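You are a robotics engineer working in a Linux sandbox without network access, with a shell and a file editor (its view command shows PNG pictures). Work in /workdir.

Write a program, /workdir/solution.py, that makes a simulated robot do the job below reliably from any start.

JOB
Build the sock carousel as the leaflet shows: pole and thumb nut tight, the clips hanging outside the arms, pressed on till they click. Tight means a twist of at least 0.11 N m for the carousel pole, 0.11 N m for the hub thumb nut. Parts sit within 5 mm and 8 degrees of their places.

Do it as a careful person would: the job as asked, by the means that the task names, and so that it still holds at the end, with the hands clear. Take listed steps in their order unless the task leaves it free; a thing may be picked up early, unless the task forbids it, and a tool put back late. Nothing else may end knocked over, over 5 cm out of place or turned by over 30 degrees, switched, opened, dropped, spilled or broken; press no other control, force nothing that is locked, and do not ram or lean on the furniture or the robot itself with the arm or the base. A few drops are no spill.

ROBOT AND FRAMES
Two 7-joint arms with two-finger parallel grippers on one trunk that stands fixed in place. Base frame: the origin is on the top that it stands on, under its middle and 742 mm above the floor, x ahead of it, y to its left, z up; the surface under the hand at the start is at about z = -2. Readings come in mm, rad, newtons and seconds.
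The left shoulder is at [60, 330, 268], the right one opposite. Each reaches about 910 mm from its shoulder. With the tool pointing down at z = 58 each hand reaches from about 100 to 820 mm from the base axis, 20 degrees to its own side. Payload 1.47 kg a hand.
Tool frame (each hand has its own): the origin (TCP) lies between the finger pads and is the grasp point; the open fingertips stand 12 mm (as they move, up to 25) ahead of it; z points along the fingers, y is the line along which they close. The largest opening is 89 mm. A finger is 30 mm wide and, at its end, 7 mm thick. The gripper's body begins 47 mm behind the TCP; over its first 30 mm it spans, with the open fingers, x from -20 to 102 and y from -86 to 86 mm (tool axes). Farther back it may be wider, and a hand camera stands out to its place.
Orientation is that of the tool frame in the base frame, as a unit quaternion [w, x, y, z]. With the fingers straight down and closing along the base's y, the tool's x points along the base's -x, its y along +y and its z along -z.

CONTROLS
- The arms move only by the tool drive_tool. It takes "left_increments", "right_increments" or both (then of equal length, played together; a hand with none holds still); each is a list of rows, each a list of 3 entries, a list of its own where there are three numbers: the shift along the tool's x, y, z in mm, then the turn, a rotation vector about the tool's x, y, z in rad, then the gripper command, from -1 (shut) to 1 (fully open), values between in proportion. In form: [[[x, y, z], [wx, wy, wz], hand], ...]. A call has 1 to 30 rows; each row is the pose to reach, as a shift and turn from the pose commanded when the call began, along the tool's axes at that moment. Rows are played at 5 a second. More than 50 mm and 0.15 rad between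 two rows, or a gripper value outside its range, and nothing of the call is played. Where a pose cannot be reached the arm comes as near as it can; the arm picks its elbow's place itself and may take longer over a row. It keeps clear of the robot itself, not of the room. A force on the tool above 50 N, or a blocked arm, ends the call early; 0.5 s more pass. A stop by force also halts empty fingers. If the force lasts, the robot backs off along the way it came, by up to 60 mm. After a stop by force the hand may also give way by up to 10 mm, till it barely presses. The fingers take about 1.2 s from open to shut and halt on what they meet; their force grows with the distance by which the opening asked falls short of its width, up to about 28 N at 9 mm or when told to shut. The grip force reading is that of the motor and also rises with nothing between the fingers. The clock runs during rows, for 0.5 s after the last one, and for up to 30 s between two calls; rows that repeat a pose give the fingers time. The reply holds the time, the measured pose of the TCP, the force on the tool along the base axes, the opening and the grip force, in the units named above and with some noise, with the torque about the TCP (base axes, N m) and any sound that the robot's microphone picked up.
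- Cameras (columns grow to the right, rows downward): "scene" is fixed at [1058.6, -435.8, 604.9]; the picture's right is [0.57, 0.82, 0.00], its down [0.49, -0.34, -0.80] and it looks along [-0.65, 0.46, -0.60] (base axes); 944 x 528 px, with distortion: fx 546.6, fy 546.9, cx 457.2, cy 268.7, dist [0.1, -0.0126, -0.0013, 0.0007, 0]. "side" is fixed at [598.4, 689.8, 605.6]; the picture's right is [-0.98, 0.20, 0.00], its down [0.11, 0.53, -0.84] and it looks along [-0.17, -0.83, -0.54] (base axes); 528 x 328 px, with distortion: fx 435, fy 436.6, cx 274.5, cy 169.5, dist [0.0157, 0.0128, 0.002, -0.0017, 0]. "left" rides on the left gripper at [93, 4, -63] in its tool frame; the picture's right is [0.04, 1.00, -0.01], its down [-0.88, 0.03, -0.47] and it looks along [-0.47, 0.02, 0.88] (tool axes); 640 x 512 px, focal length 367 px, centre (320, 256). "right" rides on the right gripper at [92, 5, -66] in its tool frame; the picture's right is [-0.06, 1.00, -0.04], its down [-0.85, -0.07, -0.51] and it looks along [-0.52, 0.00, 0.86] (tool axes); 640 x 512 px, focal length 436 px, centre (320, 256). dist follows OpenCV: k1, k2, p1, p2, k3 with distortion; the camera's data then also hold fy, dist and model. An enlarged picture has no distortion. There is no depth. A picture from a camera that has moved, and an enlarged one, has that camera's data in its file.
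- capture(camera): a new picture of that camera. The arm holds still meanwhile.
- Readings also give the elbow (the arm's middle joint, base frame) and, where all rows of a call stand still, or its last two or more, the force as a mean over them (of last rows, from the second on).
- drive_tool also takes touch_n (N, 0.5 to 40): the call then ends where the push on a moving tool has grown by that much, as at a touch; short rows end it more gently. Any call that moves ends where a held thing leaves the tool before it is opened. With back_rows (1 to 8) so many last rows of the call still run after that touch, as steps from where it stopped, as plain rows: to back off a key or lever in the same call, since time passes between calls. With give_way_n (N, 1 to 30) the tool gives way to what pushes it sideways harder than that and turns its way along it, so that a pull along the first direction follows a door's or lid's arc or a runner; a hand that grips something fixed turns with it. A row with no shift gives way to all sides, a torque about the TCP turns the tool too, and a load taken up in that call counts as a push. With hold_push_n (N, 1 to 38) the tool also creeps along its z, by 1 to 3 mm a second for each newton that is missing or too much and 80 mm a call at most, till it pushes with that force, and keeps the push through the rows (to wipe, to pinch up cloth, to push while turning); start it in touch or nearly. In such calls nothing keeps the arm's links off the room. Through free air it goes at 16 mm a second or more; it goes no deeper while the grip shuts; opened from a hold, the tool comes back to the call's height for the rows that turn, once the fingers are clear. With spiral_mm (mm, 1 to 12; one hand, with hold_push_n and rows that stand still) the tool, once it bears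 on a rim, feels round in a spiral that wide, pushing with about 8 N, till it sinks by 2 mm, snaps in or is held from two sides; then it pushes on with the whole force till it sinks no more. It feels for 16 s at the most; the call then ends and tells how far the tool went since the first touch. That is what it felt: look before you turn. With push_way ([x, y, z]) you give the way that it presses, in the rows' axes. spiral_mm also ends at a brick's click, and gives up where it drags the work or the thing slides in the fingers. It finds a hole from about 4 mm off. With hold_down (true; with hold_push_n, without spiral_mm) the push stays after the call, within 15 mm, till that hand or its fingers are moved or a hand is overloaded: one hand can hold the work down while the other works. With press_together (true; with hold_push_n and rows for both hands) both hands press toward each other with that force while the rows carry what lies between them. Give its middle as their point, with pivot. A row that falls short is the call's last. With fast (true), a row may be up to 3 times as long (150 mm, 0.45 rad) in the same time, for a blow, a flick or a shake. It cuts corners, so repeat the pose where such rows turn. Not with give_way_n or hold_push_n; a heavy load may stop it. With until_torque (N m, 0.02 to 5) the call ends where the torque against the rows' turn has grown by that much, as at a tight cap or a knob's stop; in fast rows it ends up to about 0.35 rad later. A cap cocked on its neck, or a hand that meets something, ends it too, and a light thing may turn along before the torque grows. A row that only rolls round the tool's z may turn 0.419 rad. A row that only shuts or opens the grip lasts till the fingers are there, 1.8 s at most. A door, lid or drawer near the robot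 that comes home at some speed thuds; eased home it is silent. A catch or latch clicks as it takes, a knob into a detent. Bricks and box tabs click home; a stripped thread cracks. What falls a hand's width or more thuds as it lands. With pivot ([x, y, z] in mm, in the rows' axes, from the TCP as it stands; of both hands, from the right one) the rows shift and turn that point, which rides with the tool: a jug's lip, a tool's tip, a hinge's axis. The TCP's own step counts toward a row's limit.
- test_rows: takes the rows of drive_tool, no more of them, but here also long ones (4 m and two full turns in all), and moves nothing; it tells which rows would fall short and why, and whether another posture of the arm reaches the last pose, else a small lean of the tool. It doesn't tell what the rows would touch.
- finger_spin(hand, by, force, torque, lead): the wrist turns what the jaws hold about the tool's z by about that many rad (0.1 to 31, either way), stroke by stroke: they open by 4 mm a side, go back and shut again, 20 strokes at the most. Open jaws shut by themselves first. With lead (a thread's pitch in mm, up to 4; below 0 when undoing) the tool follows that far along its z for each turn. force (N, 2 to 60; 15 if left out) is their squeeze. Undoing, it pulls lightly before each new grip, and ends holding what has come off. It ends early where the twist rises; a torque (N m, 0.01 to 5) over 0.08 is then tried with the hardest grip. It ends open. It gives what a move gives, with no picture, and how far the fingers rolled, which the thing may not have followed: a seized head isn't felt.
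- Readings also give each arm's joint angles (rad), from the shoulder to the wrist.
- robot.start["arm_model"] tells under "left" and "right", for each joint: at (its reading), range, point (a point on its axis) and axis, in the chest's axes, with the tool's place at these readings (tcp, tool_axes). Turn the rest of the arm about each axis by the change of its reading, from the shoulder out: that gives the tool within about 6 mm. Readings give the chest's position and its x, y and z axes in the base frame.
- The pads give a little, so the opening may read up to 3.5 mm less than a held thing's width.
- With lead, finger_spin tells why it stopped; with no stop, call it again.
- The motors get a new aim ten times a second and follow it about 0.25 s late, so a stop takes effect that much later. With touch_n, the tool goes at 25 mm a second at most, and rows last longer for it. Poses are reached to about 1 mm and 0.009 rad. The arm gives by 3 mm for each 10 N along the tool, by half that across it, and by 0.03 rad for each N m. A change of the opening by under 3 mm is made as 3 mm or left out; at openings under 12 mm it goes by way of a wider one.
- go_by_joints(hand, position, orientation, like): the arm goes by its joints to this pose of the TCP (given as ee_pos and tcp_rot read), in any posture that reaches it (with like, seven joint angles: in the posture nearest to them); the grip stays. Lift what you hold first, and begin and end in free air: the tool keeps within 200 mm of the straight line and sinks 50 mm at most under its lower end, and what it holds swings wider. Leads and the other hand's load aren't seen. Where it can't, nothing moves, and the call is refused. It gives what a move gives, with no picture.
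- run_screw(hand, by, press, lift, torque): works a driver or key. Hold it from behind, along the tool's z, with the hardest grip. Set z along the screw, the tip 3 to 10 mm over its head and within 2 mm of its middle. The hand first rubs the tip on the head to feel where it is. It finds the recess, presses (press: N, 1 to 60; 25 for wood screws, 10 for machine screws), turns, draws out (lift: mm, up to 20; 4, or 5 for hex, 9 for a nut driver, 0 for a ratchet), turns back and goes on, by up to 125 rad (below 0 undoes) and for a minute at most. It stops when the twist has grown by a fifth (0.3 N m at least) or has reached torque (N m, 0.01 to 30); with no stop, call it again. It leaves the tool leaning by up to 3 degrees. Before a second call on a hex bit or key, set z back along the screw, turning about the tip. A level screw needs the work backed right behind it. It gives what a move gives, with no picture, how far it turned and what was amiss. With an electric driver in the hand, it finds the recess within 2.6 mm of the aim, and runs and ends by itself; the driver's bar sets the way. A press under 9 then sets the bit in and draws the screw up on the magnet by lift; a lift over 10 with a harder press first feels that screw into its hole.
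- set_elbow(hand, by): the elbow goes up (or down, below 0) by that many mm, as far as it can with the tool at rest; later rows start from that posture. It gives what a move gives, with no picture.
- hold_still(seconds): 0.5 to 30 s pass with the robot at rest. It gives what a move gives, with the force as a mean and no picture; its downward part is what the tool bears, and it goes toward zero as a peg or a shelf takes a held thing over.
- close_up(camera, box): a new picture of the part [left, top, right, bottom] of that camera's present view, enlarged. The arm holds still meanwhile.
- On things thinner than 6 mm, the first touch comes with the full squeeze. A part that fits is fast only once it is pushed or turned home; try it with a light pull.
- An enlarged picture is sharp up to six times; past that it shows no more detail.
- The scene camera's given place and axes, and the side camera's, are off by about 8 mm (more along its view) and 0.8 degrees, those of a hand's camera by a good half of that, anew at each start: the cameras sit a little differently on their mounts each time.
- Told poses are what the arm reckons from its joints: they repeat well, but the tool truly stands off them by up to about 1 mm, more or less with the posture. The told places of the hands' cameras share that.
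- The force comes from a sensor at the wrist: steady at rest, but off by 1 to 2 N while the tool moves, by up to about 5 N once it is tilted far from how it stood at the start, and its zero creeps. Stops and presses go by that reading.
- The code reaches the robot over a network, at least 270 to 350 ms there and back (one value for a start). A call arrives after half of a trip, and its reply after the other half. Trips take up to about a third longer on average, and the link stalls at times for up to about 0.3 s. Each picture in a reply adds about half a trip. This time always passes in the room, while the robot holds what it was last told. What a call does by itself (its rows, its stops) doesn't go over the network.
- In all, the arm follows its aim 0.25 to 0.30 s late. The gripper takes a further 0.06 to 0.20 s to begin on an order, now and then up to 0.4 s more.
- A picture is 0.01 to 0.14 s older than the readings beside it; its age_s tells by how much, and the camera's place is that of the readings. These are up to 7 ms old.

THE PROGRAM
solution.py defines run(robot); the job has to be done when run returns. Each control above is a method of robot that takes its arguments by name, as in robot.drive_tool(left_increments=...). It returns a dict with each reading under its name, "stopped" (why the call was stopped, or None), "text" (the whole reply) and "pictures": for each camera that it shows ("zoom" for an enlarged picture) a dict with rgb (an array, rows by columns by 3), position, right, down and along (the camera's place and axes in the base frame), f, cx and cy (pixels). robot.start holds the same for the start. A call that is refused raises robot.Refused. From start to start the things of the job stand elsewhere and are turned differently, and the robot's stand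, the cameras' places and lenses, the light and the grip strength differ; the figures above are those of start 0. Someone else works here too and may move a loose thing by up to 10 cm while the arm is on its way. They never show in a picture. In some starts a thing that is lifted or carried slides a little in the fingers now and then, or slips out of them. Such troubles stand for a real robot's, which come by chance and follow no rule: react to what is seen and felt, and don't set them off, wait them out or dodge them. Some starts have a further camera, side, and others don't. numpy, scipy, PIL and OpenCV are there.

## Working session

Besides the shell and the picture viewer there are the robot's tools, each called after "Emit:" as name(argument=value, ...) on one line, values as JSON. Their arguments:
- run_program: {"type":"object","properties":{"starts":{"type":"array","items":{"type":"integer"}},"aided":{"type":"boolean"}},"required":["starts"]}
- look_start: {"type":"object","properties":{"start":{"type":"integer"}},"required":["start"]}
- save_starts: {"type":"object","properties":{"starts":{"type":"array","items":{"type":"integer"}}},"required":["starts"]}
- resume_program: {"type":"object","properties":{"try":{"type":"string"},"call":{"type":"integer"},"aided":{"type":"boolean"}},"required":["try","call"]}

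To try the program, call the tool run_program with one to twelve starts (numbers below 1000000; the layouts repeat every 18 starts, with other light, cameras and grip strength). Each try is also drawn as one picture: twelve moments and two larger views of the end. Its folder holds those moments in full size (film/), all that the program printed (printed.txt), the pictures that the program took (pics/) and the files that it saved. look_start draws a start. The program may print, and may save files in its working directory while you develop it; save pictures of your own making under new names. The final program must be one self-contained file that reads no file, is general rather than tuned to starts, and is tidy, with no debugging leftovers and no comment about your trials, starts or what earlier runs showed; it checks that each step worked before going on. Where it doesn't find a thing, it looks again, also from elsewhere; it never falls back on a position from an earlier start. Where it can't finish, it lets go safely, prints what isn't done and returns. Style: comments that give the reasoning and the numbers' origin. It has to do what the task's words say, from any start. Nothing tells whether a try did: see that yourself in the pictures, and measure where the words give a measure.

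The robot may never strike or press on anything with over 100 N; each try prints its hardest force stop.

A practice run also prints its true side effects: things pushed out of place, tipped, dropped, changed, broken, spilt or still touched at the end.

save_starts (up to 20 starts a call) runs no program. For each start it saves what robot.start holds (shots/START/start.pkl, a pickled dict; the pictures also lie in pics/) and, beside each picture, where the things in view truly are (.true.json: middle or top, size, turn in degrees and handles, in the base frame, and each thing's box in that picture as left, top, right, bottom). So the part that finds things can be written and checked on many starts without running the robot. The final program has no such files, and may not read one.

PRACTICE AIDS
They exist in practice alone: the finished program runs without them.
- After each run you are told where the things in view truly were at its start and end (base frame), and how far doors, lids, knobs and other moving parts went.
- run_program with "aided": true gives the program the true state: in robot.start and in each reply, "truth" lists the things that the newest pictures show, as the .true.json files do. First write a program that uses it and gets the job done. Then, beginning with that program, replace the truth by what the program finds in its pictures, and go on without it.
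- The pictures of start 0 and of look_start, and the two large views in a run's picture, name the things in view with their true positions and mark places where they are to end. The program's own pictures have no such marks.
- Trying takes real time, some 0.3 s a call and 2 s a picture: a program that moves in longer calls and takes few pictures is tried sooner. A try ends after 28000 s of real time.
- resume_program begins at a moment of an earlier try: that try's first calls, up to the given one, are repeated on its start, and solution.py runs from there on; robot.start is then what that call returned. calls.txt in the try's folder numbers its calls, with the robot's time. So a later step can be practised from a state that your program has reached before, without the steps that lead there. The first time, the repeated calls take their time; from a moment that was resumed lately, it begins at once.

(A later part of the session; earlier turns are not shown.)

```bash
cd /workdir && cat src/h_hand.py src/l_handle.py
```

```text
# --------------------------------------------------------------------------
# Moving a hand.
# --------------------------------------------------------------------------

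class Trouble(Exception):
    """A step did not work out; the caller may look again and retry."""


class Missing(Trouble):
    """A search all round did not find a part."""


class Hand:
    """One arm with its gripper and camera. load is the part that it holds, at hold in the tool frame."""

    def __init__(self, robot, name, scene):
        self.robot, self.name, self.scene, self.other = robot, name, scene, None
        start = robot.start
        self.chain = Chain(start["arm_model"][name], pose(np.array(start["chest axes"]).T, start["chest position"]))
        self.read(start)
        self.take_aim()
        first = View(start["pictures"][name])
        self.mount, self.fix, self.white = inv(self.T) @ first.told, np.eye(4), 1.0
        self.f, self.centre, self.size = first.f, first.centre, first.size
        self.grip, self.load, self.hold, self.calibrated = 1.0, None, None, False
        self.tare()
        self.random, self.known_balls, self.barred, self.berth = np.random.default_rng(0), {}, [], WIDE_BERTH

    # ---- readings

    def read(self, reply):
        if self.name + "_ee_pos" in reply:
            w, x, y, z = reply[self.name + "_tcp_rot"]
            self.T = pose(Rotation.from_quat([x, y, z, w]).as_matrix(), reply[self.name + "_ee_pos"])
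            self.q, self.gap = np.array(reply[self.name + "_joint angles"]), reply[self.name + "_finger_gap"]
            self.force = np.array(reply[self.name + "_contact_force"])
            self.torque = np.array(reply[self.name + "_torque"])

    def call(self, control, **arguments):
        reply = getattr(self.robot, control)(**arguments)
        self.read(reply)
        self.other.read(reply)
        self.heard += str(reply.get("heard", ""))
        for hand in (self, self.other):
            # The thinnest part reads 6 mm or more between the pads.
            if hand.load is not None and hand.gap < 2:
                part = hand.release("loose")
                self.scene.strike_off(part)
                raise Trouble(f"the {part.kind.name} slipped out of the fingers")
        return reply

    def tare(self):
        """Forces and sounds count from now on."""
        self.zero, self.heard = self.force, ""

    def release(self, state):
        part, self.load = self.load, None
        part.T, part.state = self.T @ self.hold, state
        return part

    # ---- shape

    def solids(self, T=None, gap=None):
        gripper = finger_solids(self.gap if gap is None else gap) + palm_solids(self.mount @ self.fix)
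        return placed(gripper, self.T if T is None else T)

    def load_solids(self):
        return [] if self.load is None else placed(self.load.kind.solids, self.T @ self.hold)

    def balls(self, gap, fine=False):
        """The gripper as balls in the tool frame: few and large for travelling, or fine for grasping."""
        key = round(gap), fine
        if key not in self.known_balls:
            solids = self.solids(np.eye(4), key[0])
            if fine:
                tips = [box(31, (s * key[0] / 2, s * (key[0] / 2 + 7)), tip_reach(key[0]) - np.array([2, 0]))
                        for s in (-1, 1)]
                balls = [s.balls(12) for s in solids] + [s.balls(1, 5) for s in tips]
            else:
                balls = [Solid(s.T, np.maximum(s.half, 8) + 1).balls(22, 1.7) for s in solids]
            self.known_balls[key] = np.vstack(balls)
        return self.known_balls[key]

    def travel_balls(self):
        balls = self.balls(self.gap)
        return balls if self.load is None else np.vstack([balls, carried(self.load.kind.balls, [self.hold])[0]])

    def whole_body(self, q=None):
        q = self.q if q is None else q
        return np.concatenate([self.chain.balls(q) + self.berth, carried(self.travel_balls(), self.chain.tcp(q))], 1)

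    def room_from(self, solids, Q):
        """The least distance of the arm, the gripper and its load from the solids, in each posture."""
        return room(np.concatenate([self.chain.balls(Q), carried(self.travel_balls(), self.chain.tcp(Q))], 1), solids, 52)

    def clearance(self, Q, solids, tool=None, other=None, at_work=False):
        """The least room that each posture leaves to the solids, the fence, the other arm and the arm itself.
        A gripper that is at_work may be close to the solids."""
        Q = np.atleast_2d(Q)
        arm = self.chain.balls(Q)
        tool = carried(self.travel_balls() if tool is None else tool, self.chain.tcp(Q))
        joints = LINK_BALLS[:, 0]
        moving, outer = arm[:, joints >= 2], np.concatenate([arm[:, joints >= 6], tool], 1)
        other = self.other.whole_body() if other is None else other
        return np.min([room(moving, solids + self.scene.fence, 40),
                       room(tool, ([] if at_work else solids) + self.scene.fence, 40),
                       room_between(outer, arm[:, joints <= 3] + BERTH),
                       room_between(tool, arm[:, (joints == 4) | (joints == 5)]) + 10,
                       room_between(moving, other), room_between(tool, other)], 0)

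    # ---- travelling by the joints

    def plan(self, goal, margin=18.0):
        """Postures that lead to the goal in straight joint moves, clear of everything and more so of the wheel; or None."""
        solids, tool, other = self.scene.obstacles(), self.travel_balls(), self.other.whole_body()
        ends, wheel = np.array([self.q, goal]), self.scene.wheel()

        def rooms(Q):
            return np.column_stack([self.clearance(Q, solids, tool, other), self.room_from(wheel, Q) - 12])

        at_ends, end_places = rooms(ends), self.chain.tcp(ends)[:, :3, 3]

        def headway(a, b):
            """The share of the move from a to b that is free."""
            # The weights are about how far (mm) a radian of each joint moves the hand.
            count = int(np.abs(b - a) @ (650, 650, 450, 500, 280, 280, 110) / 30) + 3
            Q = np.linspace(a, b, count)
            for first in range(0, count, 12):
                some = Q[first:first + 12]
                # Near a cramped start or goal the room may be as small as it is there.
                away = norm(self.chain.tcp(some)[:, None, :3, 3] - end_places)
                short = (rooms(some) < np.minimum(margin, (at_ends - 2 + 0.06 * away[..., None]).min(1))).any(1)
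                if short.any():
                    return (first + short.argmax() - 1) / count
            return 1.0

        def straightened(path):
            kept = [0]
            while kept[-1] < len(path) - 1:
                later = range(len(path) - 1, kept[-1] + 1, -1)
                kept.append(next((k for k in later if headway(path[kept[-1]], path[k]) == 1), kept[-1] + 1))
            return [path[k] for k in kept[1:]]

        if headway(*ends) == 1:
            return [goal]
        # Grow a tree from each end until they see each other: first by backing out and rising, then at random.
        trees = [[[q]] for q in ends]
        for attempt in range(400):
            side = attempt % 2
            branch = trees[side][-1 if attempt < 8 else -self.random.integers(min(len(trees[side]), 6) + 1)]
            q, good = branch[-1], True
            if attempt < 8 or attempt % 6 < 4:
                scatter = self.random.normal(0, attempt >= 8, 6)
                T = shift(*50 * scatter[:3] + 70 * EZ) @ self.chain.tcp(q)[0] @ pose(rot(0.15 * scatter[3:]), -30 * EZ)
                (q,), (good,) = self.chain.solve(T, [q])
            else:
                towards = self.rest_posture() if attempt % 4 < 2 else trees[1 - side][-1][-1]
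                q = q + (towards - q) * self.random.uniform(0, 1, 7) + self.random.normal(0, 0.2, 7)
                q = np.clip(q, self.chain.lo + 0.15, self.chain.hi - 0.15)
            share = headway(branch[-1], q) if good and q[3] > 0.62 else 0
            if share < 0.3:
                continue
            q = q if share == 1 else branch[-1] + 0.8 * share * (q - branch[-1])
            trees[side].append(branch + [q])
            for opposite in trees[1 - side][-1:] + sorted(trees[1 - side][:-1], key=lambda b: norm(b[-1] - q))[:1]:
                if headway(q, opposite[-1]) == 1:
                    path = branch + [q] + opposite[::-1]
                    return straightened(path[::-1] if side else path)
        return None

    def send(self, q):
        T = self.chain.tcp(q)[0]
        x, y, z, w = Rotation.from_matrix(T[:3, :3]).as_quat().tolist()
        reply = self.call("go_by_joints", hand=self.name, position=T[:3, 3].tolist(), orientation=[w, x, y, z], like=q.tolist())
        self.take_aim()
        return reply

    def joint_move(self, q, splits=3):
        """One straight joint move; in halves where the robot would refuse it whole, or might stray too far from it."""
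        start, Q = self.q, np.linspace(self.q, q, 9)
        places = self.chain.tcp(Q)[:, :3, 3]
        # The robot allows 200 mm off the straight line and 50 mm under the lower end.
        wide = norm(places - np.linspace(places[0], places[-1], 9)).max() > 160
        low = places[[0, -1], 2].min() - places[:, 2].min() > 35
        cramped = np.abs(q - start).max() > 0.5 and self.room_from(self.scene.wheel(), Q).min() < 25
        if not splits or not (wide or low or cramped):
            try:
                if not self.send(q)["stopped"]:
                    return np.abs(self.q - q).max() < 0.8
                self.scene.bumps += self.solids() + self.load_solids()
                self.send(start)
                raise Trouble("the arm was stopped on its way")
            except self.robot.Refused:
                if not splits:
                    return False
        return self.joint_move((self.q + q) / 2, splits - 1) and self.joint_move(q, splits - 1)

    def go(self, q):
        """Travels to the posture; tells whether it got there."""
        for margin in (18.0, 32.0):
            path = self.plan(q, margin)
            if path is None:
                return False
            if all(self.joint_move(step) for step in path):
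                return True
        return False

    def effort(self, q):
        return self.chain.strain(q) + np.abs(q - self.q) @ (0.15, 0.15, 0.15, 0.15, 0.15, 0.15, 0.06)

    def reachable(self, poses):
        """(index, posture) for each way to stand at one of the tool poses, well over all that may lie about."""
        ways = [(k, q) for k, some in enumerate(self.chain.postures(poses)) for q in some if poses[k][0, 3] > 80]
        if ways:
            solids = self.scene.obstacles() + [box(4000, 4000, (-200, self.scene.table + 50))]
            ways = [way for way, free in zip(ways, self.clearance([q for _, q in ways], solids)) if free > 24]
        return ways

    def rest_posture(self):
        """Folded up high and swung to its own side, out of the other arm's way and of the cameras'."""
        return np.array([-0.45, -0.45, 0.0, 1.85, 0.0, 1.7, np.clip(self.q[6], -2.6, 2.6)])

    def rest(self):
        return np.abs(self.q - self.rest_posture())[:6].max() < 0.3 or self.go(self.rest_posture())

    # ---- straight moves and the grip

    def drive(self, rows, **options):
        return self.call("drive_tool", **{self.name + "_increments": rows}, **options)

    def still(self, count=1):
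        return self.drive([[[0, 0, 0], [0, 0, 0], self.grip]] * count)

    def take_aim(self):
        self.aim, self.aims_seen = self.T, 1

    def slide(self, T, step=30.0, bearing=False, **options):
        """Commands the tool straight to T, step mm a row. With bearing it presses on something,
        so that it is bound to stand off the commanded pose."""
        distance, angle = apart(self.aim, T)
        count = int(np.clip(np.ceil(max(distance / step, angle / 0.13)), 1, 30))
        D = inv(self.aim) @ T
        reply = self.drive([[(D[:3, 3] * k / count).tolist(), (rotvec(D[:3, :3]) * k / count).tolist(), self.grip]
                            for k in range(1, count + 1)], **options)
        if reply["stopped"] or (not bearing and apart(T, self.T)[0] > 2.5):
            self.take_aim()
        elif bearing:
            self.aim = T
        else:
            # Each move ends a few tenths off at random, so the commanded pose is averaged and not chased.
            self.aims_seen = min(self.aims_seen + 1, 5)
            self.aim = between(T, self.T, 1 / self.aims_seen)
        return reply

    def jaws(self, gap):
        self.grip = float(np.clip(2 * gap / FULL_GAP - 1, -1, 1))
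        return self.still()

    # ---- the camera

    def view(self, picture):
        # The last two solids are the camera itself.
        return View(picture, self.fix, self.white, self.solids()[:-2] + self.other.solids())

    def snap(self, point=None, radius=None):
        """A picture; with a point and a radius, enlarged to show just that ball."""
        if point is not None:
            p = apply(inv(self.T @ self.mount @ self.fix), point)
            scale = self.f / max(p[2], 30.0)
            area = zoom_box(p[:2] * scale + self.centre, radius * scale * norm(p) / max(p[2], 30.0), self.size)
            if area:
                return self.view(self.robot.close_up(camera=self.name, box=area)["pictures"]["zoom"])
        return self.view(self.robot.capture(camera=self.name)["pictures"][self.name])

    def viewing_poses(self, point, way, distance, rolls=8):
        """Tool poses that put the camera that far from the point along way. The point comes
        a little above the picture's middle, since the fingers fill its lower part."""
        camera = frame(point + way * distance, -way, EY)
        return [camera @ turn(EZ, roll) @ turn(EX, -0.1) @ inv(self.mount @ self.fix)
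                for roll in np.arange(rolls) * 2 * np.pi / rolls]

    def look_round(self, point, distance, count, elevation=65, radius=None, without=(), roll=False):
        """Up to count pictures of the point from well spread directions; with roll, the camera
        is also held another way up for each. Nothing but the parts without may be in the way."""
        ways = [heading(a * DEG, e * DEG) for e in (elevation, elevation - 18) for a in range(0, 360, 30)] + [EZ]
        solids = [s for s in self.scene.solids(without) + self.other.solids() if s.distance(point) > 20]
        ways = [way for way in ways if not hidden(point[None] + 40 * way, point + distance * way, solids, 5)[0]]
        poses = [T for way in ways for T in self.viewing_poses(point, way, distance)]
        options, views = self.reachable(poses) if poses else [], []

        def worth(option):
            camera = poses[option[0]] @ self.mount
            way = unit(camera[:3, 3] - point)
            spread = min([norm((way - unit(view.eye - point))[:2]) for view in views] + [0.65])
            rolled = min([norm(camera[:3, 0] - view.T[:3, 0]) for view in views] + [1.2])
            return 6 * spread + 3 * roll * rolled - 4 * abs(np.arcsin(way[2]) - elevation * DEG) - self.effort(option[1])

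        for _ in range(count + 3):
            if options and len(views) < count:
                _, q = options.pop(int(np.argmax([worth(option) for option in options])))
                if self.go(q):
                    views.append(self.snap(None if radius is None else point, radius))
                    views[-1].blockers += self.load_solids()
        return views


class Watcher:
    """A fixed camera. It sees the work from another side than the hand's own camera, which can't judge distances."""

    def __init__(self, robot, name):
        self.robot, self.name, self.whole = robot, name, View(robot.start["pictures"][name])
        self.white = grey_point([self.whole])

    def snap(self, point, radius, hand):
        """A picture enlarged to show that ball; unlike the whole one it has no distortion."""
        whole, blockers = self.whole, []
        for each in (hand, hand.other):
            blockers += each.solids() + [rod(2 * ball[3], (-20, 20)).placed(frame(ball[:3], whole.eye - ball[:3], EZ))
                                         for ball in each.chain.balls(each.q)[0]]
        area = zoom_box(whole.project(point), min(radius * whole.px_per_mm(point), 0.44 * whole.size.min()), whole.size)
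        view = View(self.robot.close_up(camera=self.name, box=area)["pictures"]["zoom"], None, self.white, blockers)
        view.T = whole.T
        return view


def zoom_box(pixel, radius, size):
    """The part of a picture round a pixel for close_up, or None where there is little to gain."""
    half = size / size.min() * max(radius, size.min() / 12)
    if half[0] > 0.45 * size[0]:
        return None
    pixel = np.clip(pixel, half, size - half)
    return [int(round(v)) for v in (*(pixel - half), *(pixel + half))]


# --------------------------------------------------------------------------
# Taking, passing and setting down parts.
# --------------------------------------------------------------------------

def approach(station, T):
    """Travels to the pose T close to a station, in that station's posture."""
    (q,), _ = station.hand.chain.solve(T, [station.q])
    if not station.hand.go(q):
        raise Trouble("there is no free way for the arm")


def grasp_now(hand):
    return Grasp(inv(hand.hold), hand.gap + 1, 0)


def by_corners(station):
    return station.opening > station.grasp.width + 2 * PLAY


def seize(station, part):
    """Shuts the fingers on the part, after a last look that it is still there."""
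    hand, shape, tool = station.hand, part.kind.shape, station.tool
    note('seize', part.kind.name, hand.name, 'cost', station.cost, 'grasp', station.grasp.T[:3, 3], station.grasp.T[:3, 2], station.grasp.T[:3, 0], 'w', station.grasp.width, 'tool z', tool[:3, 2])
    # If anything goes wrong here, the next try is made another way.
    hand.barred.append(tool)
    hand.jaws(station.opening)
    approach(station, tool @ shift(z=-BACK))
    if hand.calibrated:
        view, others = hand.snap(part.middle, shape.size / 2 + 8), hand.scene.solids([part])
        T = fit([view], shape, part.T, 1.5, 0.5, (1, 1, 1, 0.01, 0.01, 0.01), others)
        met, total = edge_counts([view], shape, T, 0.5, others)
        note('  still there', met / total, int(total), (T - part.T)[:3, 3])
        if total > 30 and met / total < 0.7 * part.kind.proof:
            raise Trouble(f"the {part.kind.name} has been moved")
    # The force reading is off by up to 2 N while the tool moves, so 5 N is a real touch.
    if not hand.slide(tool @ shift(z=-15), 10, touch_n=5)["stopped"]:
        hand.slide(tool, 3, touch_n=5)
    short = (inv(hand.T) @ tool)[:3, 3]
    if norm(short) < 2.5:
        hand.jaws(0)
    note('  shut', short, 'gap', hand.gap, hand.force)
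    # The pads give by up to 3.5 mm. Over its corners a part is up to half as wide again.
    widest = station.grasp.width * (1.5 if by_corners(station) else 1) + 1.5
    if not station.grasp.width - 4.5 < hand.gap < widest:
        if norm(short) < 2.5 and hand.gap > widest:
            part.kind.give_up(station.grasp)
        withdraw(hand, station.opening)
        raise Trouble(f"the fingers did not get the {part.kind.name}")
    hand.load, hand.hold, part.state = part, shift(short[0], 0, short[2]) @ inv(station.grasp.T), "held"
    hand.barred.pop()


def withdraw(hand, opening):
    hand.jaws(opening)
    hand.slide(hand.aim @ shift(z=-BACK), 12)


def let_go(hand, state, wider=PLAY + 1):
    hand.release(state)
    withdraw(hand, hand.gap + wider)


def take_to_shift(hand, part, goal):
    """Takes hold of a part in such a way that it can be let go again at the goal close by."""
    solids = hand.scene.solids([part])
    for batch in batches(part.kind) if close_to(part.T, goal, 26, 0.6) else ():
        grasps = [station.grasp for station in best_of_each(stations(hand, batch, [goal], solids, 0))]
        for station in stations(hand, grasps, [part.T], solids, 0)[:1]:
            seize(station, part)
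            return
    raise Trouble(f"the {part.kind.name} can't be set right")


def seat_stations(hand, part, grasps):
    """The stations for setting the part on a free seat, the best first. It helps
    if a fixed camera sees the seat from another side than the hand's own camera."""
    scene, goals = hand.scene, [shift(z=1) @ T for T in free_seats(hand.scene, part.kind)[1]]

    def rated(station):
        seat = goals[station.target][:3, 3]
        own = unit((station.tool @ hand.mount)[:3, 3] - seat)
        alike = min([own @ unit(watcher.whole.eye - seat) for watcher in scene.watchers] or [0])
        return station._replace(cost=station.cost + 0.3 * max(alike, 0) + 2 * max(alike - 0.8, 0))

    found = stations(hand, grasps, goals, scene.solids([part]), JOINTS[part.kind.name].entry + HOVER)
    return sorted(map(rated, found), key=lambda station: station.cost)


def final_grasps(hand, part):
    """A choice of the grasps with which the hand can set the part on a free seat."""
    found = []
    for batch in batches(part.kind):
        if len(found) < len(batch):
            found += best_of_each(seat_stations(hand, part, batch))
    return [Grasp(s.grasp.T, s.grasp.width, s.cost) for s in found]


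def straight_on(hand, part, play=PLAY):
    """The best station at which the hand can take the part so as to set it on a free seat; or None."""
    solids, found = hand.scene.solids([part]), []
    for batch in batches(part.kind):
        # Even the easiest two stations add about 0.5 to twice the grasp's own cost.
        if found and (2 * batch[0].cost + 0.5 > min(found)[0] or len(found) > 60):
            break
        picks = {id(s.grasp): s for s in shy_stations(hand, batch, part.kind.twins(part.T), solids, LIFT, play)[::-1]}
        for put in best_of_each(seat_stations(hand, part, [s.grasp for s in picks.values()])):
            found.append((picks[id(put.grasp)].cost + put.cost, len(found), picks[id(put.grasp)]))
    return min(found)[2] if found else None


def first_grasp(hand, part):
    """Where to take a loose part. If the builder can't take it straight to its seat, because of how or where
    it lies, it goes by way of the other hand; failing that, it is taken anyhow and laid somewhere better."""
    station = straight_on(hand, part) or straight_on(hand, part, PLAY / 2)
    if station:
        return station
    kind, solids, finals = part.kind, hand.scene.solids([part]), final_grasps(hand, part)
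    # In a tight spot the jaws may come a little askew or aside; they square the part up as they shut.
    place = about(part.T, kind.shape.middle)
    askew = [place(np.array([0, y, z, roll, 0, 0]))
             for y, z in ((0, 0), (3, 0), (-3, 0), (0, 3), (0, -3)) for roll in (0, -0.2, 0.2, -0.4, 0.4)]
    # At the end of its reach the hand can't turn to suit a part. Wide open, it can still fetch it in by its corners.
    yawed = [shift(*part.middle) @ turn(EZ, angle) @ shift(*-part.middle) @ part.T
             for angle in (-0.6, -0.3, 0.3, 0.6) if not kind.round]
    for poses, play in ((kind.twins(part.T), PLAY), (kind.twins(part.T), PLAY / 2), (askew, PLAY), (yawed, WIDE)):
        anyhow = []
        for picker in (hand.other, hand):
            picks = best_of_each([s for batch in batches(kind) for s in shy_stations(picker, batch, poses, solids, LIFT, play)])
            for station in picks[::1 + len(picks) // 8]:
                if passing(picker, kind, station.grasp, finals, hand):
                    return station
            anyhow += picks[:1]
        if anyhow:
            return min(anyhow, key=lambda station: station.cost)
    # Next time, be less choosy.
    for each in (hand, hand.other):
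        each.barred, each.berth = [], BERTH
    raise Trouble(f"there is no way to take the {kind.name}")


def next_part(hand, name):
    """The loose part to take next: none that lies under another or has just made trouble, and
    the awkward ones (toppled, under the wheel, far off) early, as long as they can go straight on."""
    def unready(part):
        others = [s for other in hand.scene.parts if other is not part and other.state == "loose" for s in other.solids()]
        return part.tries // 2 + any(overlap(part.kind.shape, shift(z=z) @ part.T, others) > 2 for z in (6, 12, 20, 30))

    def ease_of(part):
        from_pole = norm((part.middle - hand.scene.having("base")[0].middle)[:2])
        return round(part.T[2, 2]), from_pole > 155, -norm(part.middle - hand.chain.shoulder)

    loose = hand.scene.having(name, "loose")
    ready = sorted((part for part in loose if unready(part) == min(map(unready, loose))), key=ease_of)
    return next((part for part in ready if len(ready) > 1 and straight_on(hand, part)), ready[0])


def leave_edge(hand):
    """The table ends right beside the board. A lifted part is brought in from there, if need be at a slant
    away from the carousel, before it goes any higher: so it is carried over the table and not over the floor."""
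    board = hand.scene.board
    x, y = (inv(board) @ hand.T)[:2, 3]
    for inward, away in itertools.product((100 - y, 60 - y, 20 - y), (0, 60 * np.sign(x))):
        T = shift(*board[:3, :3] @ (away, inward, 20)) @ hand.aim
        (q,), (reached,) = hand.chain.solve(T, [hand.q])
        if inward > 50 and reached and np.abs(q - hand.q).max() < 0.7:
            # At first the part is still close to its neighbours.
            if (hand.clearance(np.linspace(hand.q, q, 9)[1:], hand.scene.obstacles()) > np.linspace(4, 18, 8)).all():
                hand.slide(T)
                return


def pick_up(hand, part):
    """Lifts a loose part, with either hand."""
    part.tries += 1
    inspect(hand, part)
    station = first_grasp(hand, part)
    hand = station.hand
    hand.other.rest()
    seize(station, part)
    part.taken_from = part.T
    if (hand.slide(raised(hand, hand.aim, LIFT), 10)["stopped"]
            and hand.slide(hand.aim @ shift(z=-BACK), 10, touch_n=8)["stopped"]):
        hand.barred.append(station.tool)
        hand.slide(station.tool, 5, touch_n=5)
        let_go(hand, "loose")
        raise Trouble(f"the {part.kind.name} is caught on something")
    leave_edge(hand)
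    note('  carried in', (inv(hand.scene.board) @ hand.T)[:3, 3])
    if by_corners(station):
        set_down(hand, elsewhere=True)


def hand_over(giver, builder):
    """Passes the part to the other hand, or where that can't be done, lays it within the reach of both."""
    part = giver.load
    pair = passing(giver, part.kind, grasp_now(giver), final_grasps(builder, part), builder)
    if not pair:
        set_down(giver, elsewhere=True)
        return
    give, take = pair
    giver.other.rest()
    approach(give, give.tool)
    if giver is builder:
        check_hold(giver, [look_at_load(giver)])
    part.T = giver.T @ giver.hold
    if giver is not builder:
        inspect(builder, part)
        giver.hold = inv(giver.T) @ part.T
    # If the part sits in the fingers otherwise than was thought, the meeting is planned anew in the next step.
    note('  meeting', *apart(part.T @ take.grasp.T, take.tool))
    if close_to(part.T @ take.grasp.T, take.tool, 3.5, 0.12):
        seize(take._replace(tool=part.T @ take.grasp.T), part)
        let_go(giver, "held")
        giver.rest()


def clear_spots(hand):
    """Poses for laying the held part on the board or between it and the leaflet: as it lay before, or with
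    the fingers pointing down. The best have room all round, also from the carousel, and both hands reach them."""
    scene, part, poses, costs = hand.scene, hand.load, [], []
    for x, y in itertools.product(range(-320, 321, 40), (-5, 30, 65, 95, 215)):
        spot = apply(scene.board, (x, y, 0 if y < 150 else scene.table - scene.board[2, 3]))
        cost = (max(max(norm((spot - each.chain.shoulder)[:2]) for each in (hand, hand.other)) - 620, 0) / 4
                + max(200 - norm(spot - scene.having("base")[0].middle), 0) / 4
                - min([s.distance(spot + 10 * EZ) for s in scene.solids() if s.high[2] > spot[2] + 2] + [70]))
        for (extra, R), angle in itertools.product(((0, part.taken_from), (30, turn(EX, np.pi) @ hand.hold)), range(0, 360, 90)):
            T = shift(*spot) @ turn(EZ, angle * DEG) @ pose(R[:3, :3]) @ shift(*-part.kind.shape.middle)
            poses.append(shift(z=spot[2] - apply(T, part.kind.shape.core)[:, 2].min()) @ T)
            costs.append(cost + extra)
    return [poses[k] for k in np.argsort(costs)]


def set_down(hand, elsewhere=False):
    """Puts the part back where it came from, or else on a clear spot. A clip would topple off its rail."""
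    part, clear = hand.load, clear_spots(hand)
    back = [] if elsewhere or part.kind.name == "clip" else [part.taken_from]
    for some in (back, clear[:12], clear[12:60], clear[60:300]):
        for station in stations(hand, [grasp_now(hand)], [shift(z=4) @ T for T in some], hand.scene.solids(), BACK)[:1]:
            note('set down', part.kind.name, hand.name, station.tool[:3, 3])
            hand.other.rest()
            approach(station, raised(hand, station.tool, BACK))
            hand.slide(shift(z=-8) @ station.tool, 3, touch_n=4)
            let_go(hand, "loose")
            return
    raise Trouble(f"there is no place for the {part.kind.name}")
```

```bash
cd /workdir && cat src/m_join.py
```

```text
# --------------------------------------------------------------------------
# Putting a part on, and making it fast.
# --------------------------------------------------------------------------

FIRM = 38.0         # N; push fits take up to about 35 N, and the robot stops itself at 50 N
TIGHT = 0.18        # N m; the job's 0.11 with a good margin, far from stripping a thread
ENOUGH = 0.115      # N m; and the nut's twist later passes through the pole's thread too

# Where to try for the way in, in steps of a joint's capture: along the hand camera's line of sight, which is
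# the least sure, and across it. Each row follows a new look, since a miss may move the hub or the part.
TRIES = [[(0, 0)], [(0, 0), (1, 0), (-1, 0)], [(0, 0), (0, 1), (0, -1)], [(1, 1), (-1, -1), (1, -1), (-1, 1)],
         [(2, 0), (-2, 0), (3, 0), (-3, 0)], [(0, 2), (0, -2), (2, 1), (-2, -1), (2, -1), (-2, 1)]]


def clicked(hand):
    return "snap" in hand.heard or "click" in hand.heard


def yielding(hand, lean=0.0):
    """The shift that takes the sideways force off, or all but lean times the push. The base stands loose and
    tips at 3.5 N sideways at the hub's height, and the arm yields about 0.25 mm to a newton."""
    force = hand.force - hand.zero
    return shift(*0.25 * (force + lean * force[2])[:2])


def push(hand, floor, limit, arm=None):
    """Lowers the tool step by step until it bears with limit N, is down to the height floor, or something clicks.
    arm is the pose of the carousel's arm if the push is on its end."""
    start = hand.T
    for _ in range(45):
        load, aside = (hand.force - hand.zero)[2], yielding(hand)
        note('    .', hand.T[2, 3] - floor, hand.force - hand.zero, (hand.T - start)[:3, 3] @ (np.eye(4) if arm is None else arm)[:3, :2])
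        if load > limit or hand.T[2, 3] < floor or clicked(hand):
            return
        if arm is not None:
            # The pin lies 38 mm outside the base's rim and 225 mm over it: a push that leans in by 0.16 points
            # at the rim and can't tip the carousel. Sideways the arm swings in its socket, so keep it straight.
            astray = np.clip((hand.T - start)[:3, 3] @ arm[:3, 1], -1.5, 1.5)
            aside = shift(*-0.2 * astray * arm[:2, 1]) @ yielding(hand, -0.16 * arm[:3, 0])
        # Against something firm the push grows by 1.5 to 3 N for each millimetre.
        down = np.clip((limit - load) / 2 + 0.5, 1.2, 3)
        if hand.slide(shift(z=-down) @ aside @ hand.aim, bearing=True)["stopped"]:
            return


def ease(hand):
    """Takes the push off without leaving the spot."""
    hand.slide(hand.T, 5, bearing=True)


def leave_on(hand, state):
    """Lets the part go on its seat. An arm that has given way under the push follows the tool back,
    and a finger that stayed in touch over or under it would drag the hub round as it leaves."""
    for _ in range(5 if hand.load.kind.name == "arm" else 1):
        ease(hand)
        if (hand.force - hand.zero)[2] < 2:
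            break
    note('    left at', hand.T[2, 3] - seated_tool(hand)[2, 3], hand.force - hand.zero)
    let_go(hand, state, 24 if abs(hand.T[2, 1]) > 0.95 else PLAY + 1)


def seated_tool(hand):
    """The tool's pose at which the held part is down on its seat."""
    return levelled(hand.load.parent.T @ hand.load.seat) @ inv(hand.hold)


def higher(hand, T, q):
    """The pose BACK over T, if the arm gets there freely from its posture q at T; or None."""
    above = raised(hand, T, BACK)
    (up,), (reached,) = hand.chain.solve(above, [q])
    free = hand.clearance(np.linspace(q, up, 3), hand.scene.obstacles())
    return above if reached and np.abs(up - q).max() < 0.5 and free.min() > min(free[0] - 1, 18) else None


def come_over(station, T):
    """Travels to the pose T over the carousel. Joint moves stray by some millimetres,
    so they begin and end well above it, and the hand goes straight from there."""
    hand = station.hand
    above = higher(hand, hand.aim, hand.q)
    if above is not None and hand.room_from([s for part in hand.scene.built() for s in part.solids()], hand.q)[0] < 25:
        hand.slide(above, 20)
    above = higher(hand, T, hand.chain.solve(T, [station.q])[0][0])
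    approach(station, T if above is None else above)
    if above is not None:
        hand.slide(T, 20)


def arrive(hand):
    """Brings the part high over a free seat. Tells whether it is held so that it can go on one."""
    scene, part = hand.scene, hand.load
    for _ in range(4):
        found = seat_stations(hand, part, [grasp_now(hand)])
        if not found:
            return False
        note('put', part.kind.name, found[0].cost, 'tool z', found[0].tool[:3, 2], 'q', found[0].q)
        part.parent, part.seat = free_seats(scene, part.kind)[0][found[0].target]
        come_over(found[0], shift(z=JOINTS[part.kind.name].entry + HOVER) @ found[0].tool)
        line_up(hand)
        if close_to(seated_tool(hand), found[0].tool, 6, 0.15):
            return True
    raise Trouble(f"the {part.kind.name} and its seat don't keep still")


def sinks_in(hand, level):
    """Lowers the held part on to what is under it, toward the tool's level when seated. Tells whether it goes in."""
    joint, tight = JOINTS[hand.load.kind.name], hand.load.kind.name == "arm"
    # Half way in, its peg holds an arm. To push on would swing the arm in the fingers and wedge it.
    floor, inside = level + (7 if tight else 0.5), joint.inside * hand.scene.scale
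    hand.tare()
    push(hand, floor, joint.feel)
    height = hand.T[2, 3] - level
    if height > inside or not tight:
        return height < inside
    # A peg that stands on the rim sinks no more under a harder push.
    push(hand, floor, 16)
    return hand.T[2, 3] - level < max(9.5, height - 1)


def feel_in(hand, tries):
    """Lines the part up close over its seat and lowers it. Where it lands on a rim, it is raised
    and tried a little aside. Tells whether it is in."""
    joint, scale = JOINTS[hand.load.kind.name], hand.scene.scale
    height = joint.entry * scale
    for _ in range(3):
        tool = seated_tool(hand)
        hand.slide(shift(z=height + 6) @ tool, 10)
        if not line_up(hand):
            back_off(hand, f"the {hand.load.kind.name} can't be made out in the fingers")
        if close_to(tool, seated_tool(hand), 2.5, 0.1):
            break
        # The hub has spun or the part has slid, so the way to the seat may no longer be free.
        if not close_to(tool, seated_tool(hand), 10, 0.2):
            hand.slide(shift(z=HOVER) @ hand.aim, 10)
            if not arrive(hand):
                raise Trouble(f"the {hand.load.kind.name} can no longer go on")
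    tool = seated_tool(hand)
    axes = frame(tool[:3, 3], EZ, (tool @ (hand.mount - hand.hold))[:3, 3])[:3, :2] * joint.capture
    for offset in tries:
        for over in (3.5, 2):
            hand.slide(shift(*axes @ offset + (height + over) * EZ) @ tool)
        if hand.T[2, 3] - tool[2, 3] > max(height, joint.entry * scale) + 4.5:
            back_off(hand, f"something is in the way of the {hand.load.kind.name}")
        inside = sinks_in(hand, tool[2, 3])
        height = hand.T[2, 3] - tool[2, 3]
        note('  try', offset, 'H', height, 'of', joint.entry * scale, hand.force - hand.zero, 'at', (hand.T - tool)[:3, 3] @ axes / joint.capture, '' if inside else 'MISS')
        if inside:
            return True
        ease(hand)
        hand.slide(shift(z=3) @ hand.aim)
    hand.slide(shift(z=joint.entry * scale + 3 - height) @ hand.aim, 10)
    return False


def press_clip(hand):
    """Presses the held clip on its pin, and by it swings the arm into the middle of its socket's play."""
    arm = hand.load.parent
    # The arm's end gives by 5 mm under the full push, and it follows the tool back.
    push(hand, seated_tool(hand)[2, 3] - 8, FIRM - 3, arm.T)
    note('  on clip H', hand.T[2, 3] - seated_tool(hand)[2, 3], hand.force - hand.zero, hand.heard)
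    for _ in range(3):
        ease(hand)
        note('    eased', hand.T[2, 3] - seated_tool(hand)[2, 3], hand.force - hand.zero)
    spot, straight = hand.aim, levelled(arm.parent.T @ arm.seat)
    if not clicked(hand):
        # Beside the pin it would fall once it is let go. On the pin, it resists a light pull outward.
        hand.slide(shift(*3 * straight[:2, 0], 1) @ spot, bearing=True)
        note('  tug', (hand.zero - hand.force) @ straight[:3, :3])
        if (hand.zero - hand.force) @ straight[:3, 0] < 1:
            back_off(hand, "the clip is not on its pin")
    swing = azimuth(apply(inv(straight), (spot @ hand.hold)[:3, 3]))
    hand.slide(straight @ turn(EZ, -np.clip(swing, -0.1, 0.1)) @ inv(straight) @ spot, 2, bearing=True)
    note('  straightened', swing / DEG, (hand.force - hand.zero) @ straight[:3, :3])
    arm.T = straight


def put_on(hand):
    """Carries the part to a free seat and sets it on; or passes it on, if it isn't held right for that."""
    part, name = hand.load, hand.load.kind.name
    check_hold(hand, [look_at_load(hand)])
    if not arrive(hand):
        hand_over(hand, hand)
        return
    if not any(feel_in(hand, tries) for tries in TRIES):
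        back_off(hand, f"the {name} does not find its way on")
    if name == "clip":
        press_clip(hand)
    note('  set', name, 'H', hand.T[2, 3] - seated_tool(hand)[2, 3], hand.force - hand.zero, hand.heard)
    leave_on(hand, "fast" if name in ("hub", "cover") or (name == "clip" and clicked(hand)) else "set")


def from_above(hand, part, T, width, play, rolls):
    """The stations for fingers that point straight down, with their tips at T."""
    grasps = [Grasp(shift(z=tip_reach(width)) @ turn(EX, np.pi) @ turn(EZ, roll * DEG), width, 0) for roll in rolls]
    found = stations(hand, grasps, [T], hand.scene.solids(hand.scene.built()), LIFT, play)
    if not found:
        raise Trouble(f"the hand can't get over the {part.kind.name}")
    return found


def unwedge(hand, arm):
    """An arm that droops in its socket jams there. This takes it again and turns it level about its peg."""
    seat = levelled(arm.parent.T @ arm.seat)
    goal = shift(z=(arm.T - seat)[2, 3]) @ seat
    take_to_shift(hand, arm, goal)
    hand.tare()
    for share in (0.25, 0.5, 0.75, 1):
        hand.slide(yielding(hand) @ between(arm.T, goal, share) @ inv(hand.hold), bearing=True)
        note('    unwedge', hand.force - hand.zero)
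    push(hand, seated_tool(hand)[2, 3] + 7, 16)
    leave_on(hand, "set")


def press_home(hand, part):
    """Presses an arm or a clip down with the shut fingers, over its peg or pin."""
    scale, seat = hand.scene.scale, levelled(part.parent.T @ part.seat)
    if part.kind.name == "arm":
        if part.T[2, 0] < -0.1:
            unwedge(hand, part)
        # 7 mm out from the peg, the 30 mm wide fingers still cover it and miss the spindle.
        station, arm = from_above(hand, part, seat @ shift(7, 0, 10 * scale), 0, 0, (0, 180))[0], None
    else:
        station, arm = from_above(hand, part, seat @ shift(z=13 * scale), 0, 0, (90, 270))[0], seat
    approach(station, shift(z=LIFT) @ station.tool)
    hand.jaws(0)
    for over in (12, 4):
        hand.slide(shift(z=np.clip((part.T - seat)[2, 3], 0, 16) + over) @ station.tool, 15)
    hand.tare()
    push(hand, station.tool[2, 3] - 8, FIRM, arm)
    note('  pressed', part.kind.name, 'H', hand.T[2, 3] - station.tool[2, 3], hand.force - hand.zero, hand.heard)
    firm = clicked(hand) or (hand.force - hand.zero)[2] > FIRM
    ease(hand)
    hand.slide(shift(z=LIFT) @ hand.aim, 15)
    if not firm:
        raise Trouble(f"the fingers missed the {part.kind.name}")
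    part.state = "fast"


def screw_tight(hand, part):
    """Takes the pole or the nut from above, runs it down its thread and tightens it."""
    measure_carousel(hand)
    scale, seat = hand.scene.scale, levelled(part.parent.T @ part.seat)
    # The pole is taken by the top 11 mm of its thick part, which keeps the spindle off the palm.
    width, tips = np.multiply((18, 158.5) if part.kind.name == "pole" else (30, 6), scale)
    found = from_above(hand, part, shift(z=(part.T - seat)[2, 3] + tips) @ seat, width, 24, range(0, 360, 30))
    # The wrist needs room to roll the way that tightens.
    forward = np.sign(hand.chain.axis[6] @ hand.chain.tool[:3, 2])
    station = min(found, key=lambda s: s.cost + abs(s.q[6] * forward + 1.6))
    hand.jaws(station.opening)
    approach(station, shift(z=LIFT + 30) @ station.tool)
    hand.slide(shift(z=15) @ station.tool, 10, touch_n=5)
    hand.slide(station.tool, 5, touch_n=5)
    posture, tight, wandered = hand.q, False, False

    def roll_back():
        # In two halves, since the shortest way round might lead past the wrist's stop.
        half = hand.aim @ turn(EZ, forward * (posture[6] - hand.q[6]) / 2)
        return not any(hand.slide(T)["stopped"] for T in (half, pose(station.tool[:3, :3], hand.T[:3, 3])))

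    # The nut takes seven turns of its 1.25 mm thread, and one call makes two and a half.
    for _ in range(7 if close_to(hand.T, station.tool, 3, 0.1) else 0):
        stopped = hand.call("finger_spin", hand=hand.name, by=16, force=20, torque=0.08, lead=1.25)["stopped"]
        note('  spin', stopped, (hand.T - station.tool)[:3, 3], 'dq', *(hand.q - posture)[:6], 'q7', posture[6], hand.q[6])
        hand.take_aim()
        hand.jaws(width + PLAY)
        # Stroke by stroke the elbow may wander toward the furniture; then the hand leaves and comes anew.
        wandered = np.abs(hand.q - posture)[:4].max() > 0.45
        if wandered or norm((hand.T - station.tool)[:2, 3]) > 4:
            break
        if stopped:
            tight = roll_back() and tighten(hand, width)
            if tight or not roll_back():
                break
    hand.slide(shift(z=LIFT + 30) @ hand.aim, 15)
    if tight:
        part.state = "fast"
    elif not wandered:
        raise Trouble(f"the {part.kind.name} does not come tight")


def tighten(hand, width):
    """Turns on in small steps until the twist, read at rest, is TIGHT, or else for as long as
    the fingers take to slip, as they do on the thin pole. Tells whether the twist was ENOUGH."""
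    hand.still(3)
    hand.tare()
    idle, twists = hand.torque[2], []
    hand.jaws(0)
    if hand.gap < width - 4.5:
        hand.jaws(width + PLAY)
        return False
    # By its own weight the base holds little more than the twist that is asked, so press it down.
    push(hand, hand.T[2, 3] - 3, 8)
    for _ in range(18):
        stopped = hand.slide(yielding(hand) @ hand.aim @ turn(EZ, 0.07), bearing=True)["stopped"]
        twists.append(hand.torque[2] - idle)
        # Single readings scatter by 0.03 N m.
        twist = np.median(twists[-5:])
        if stopped or (twist > TIGHT and len(twists) > 4):
            break
    note('    twist', ' '.join('%.2f' % t for t in twists), hand.force - hand.zero)
    ease(hand)
    hand.jaws(width + PLAY)
    return twist > ENOUGH
```

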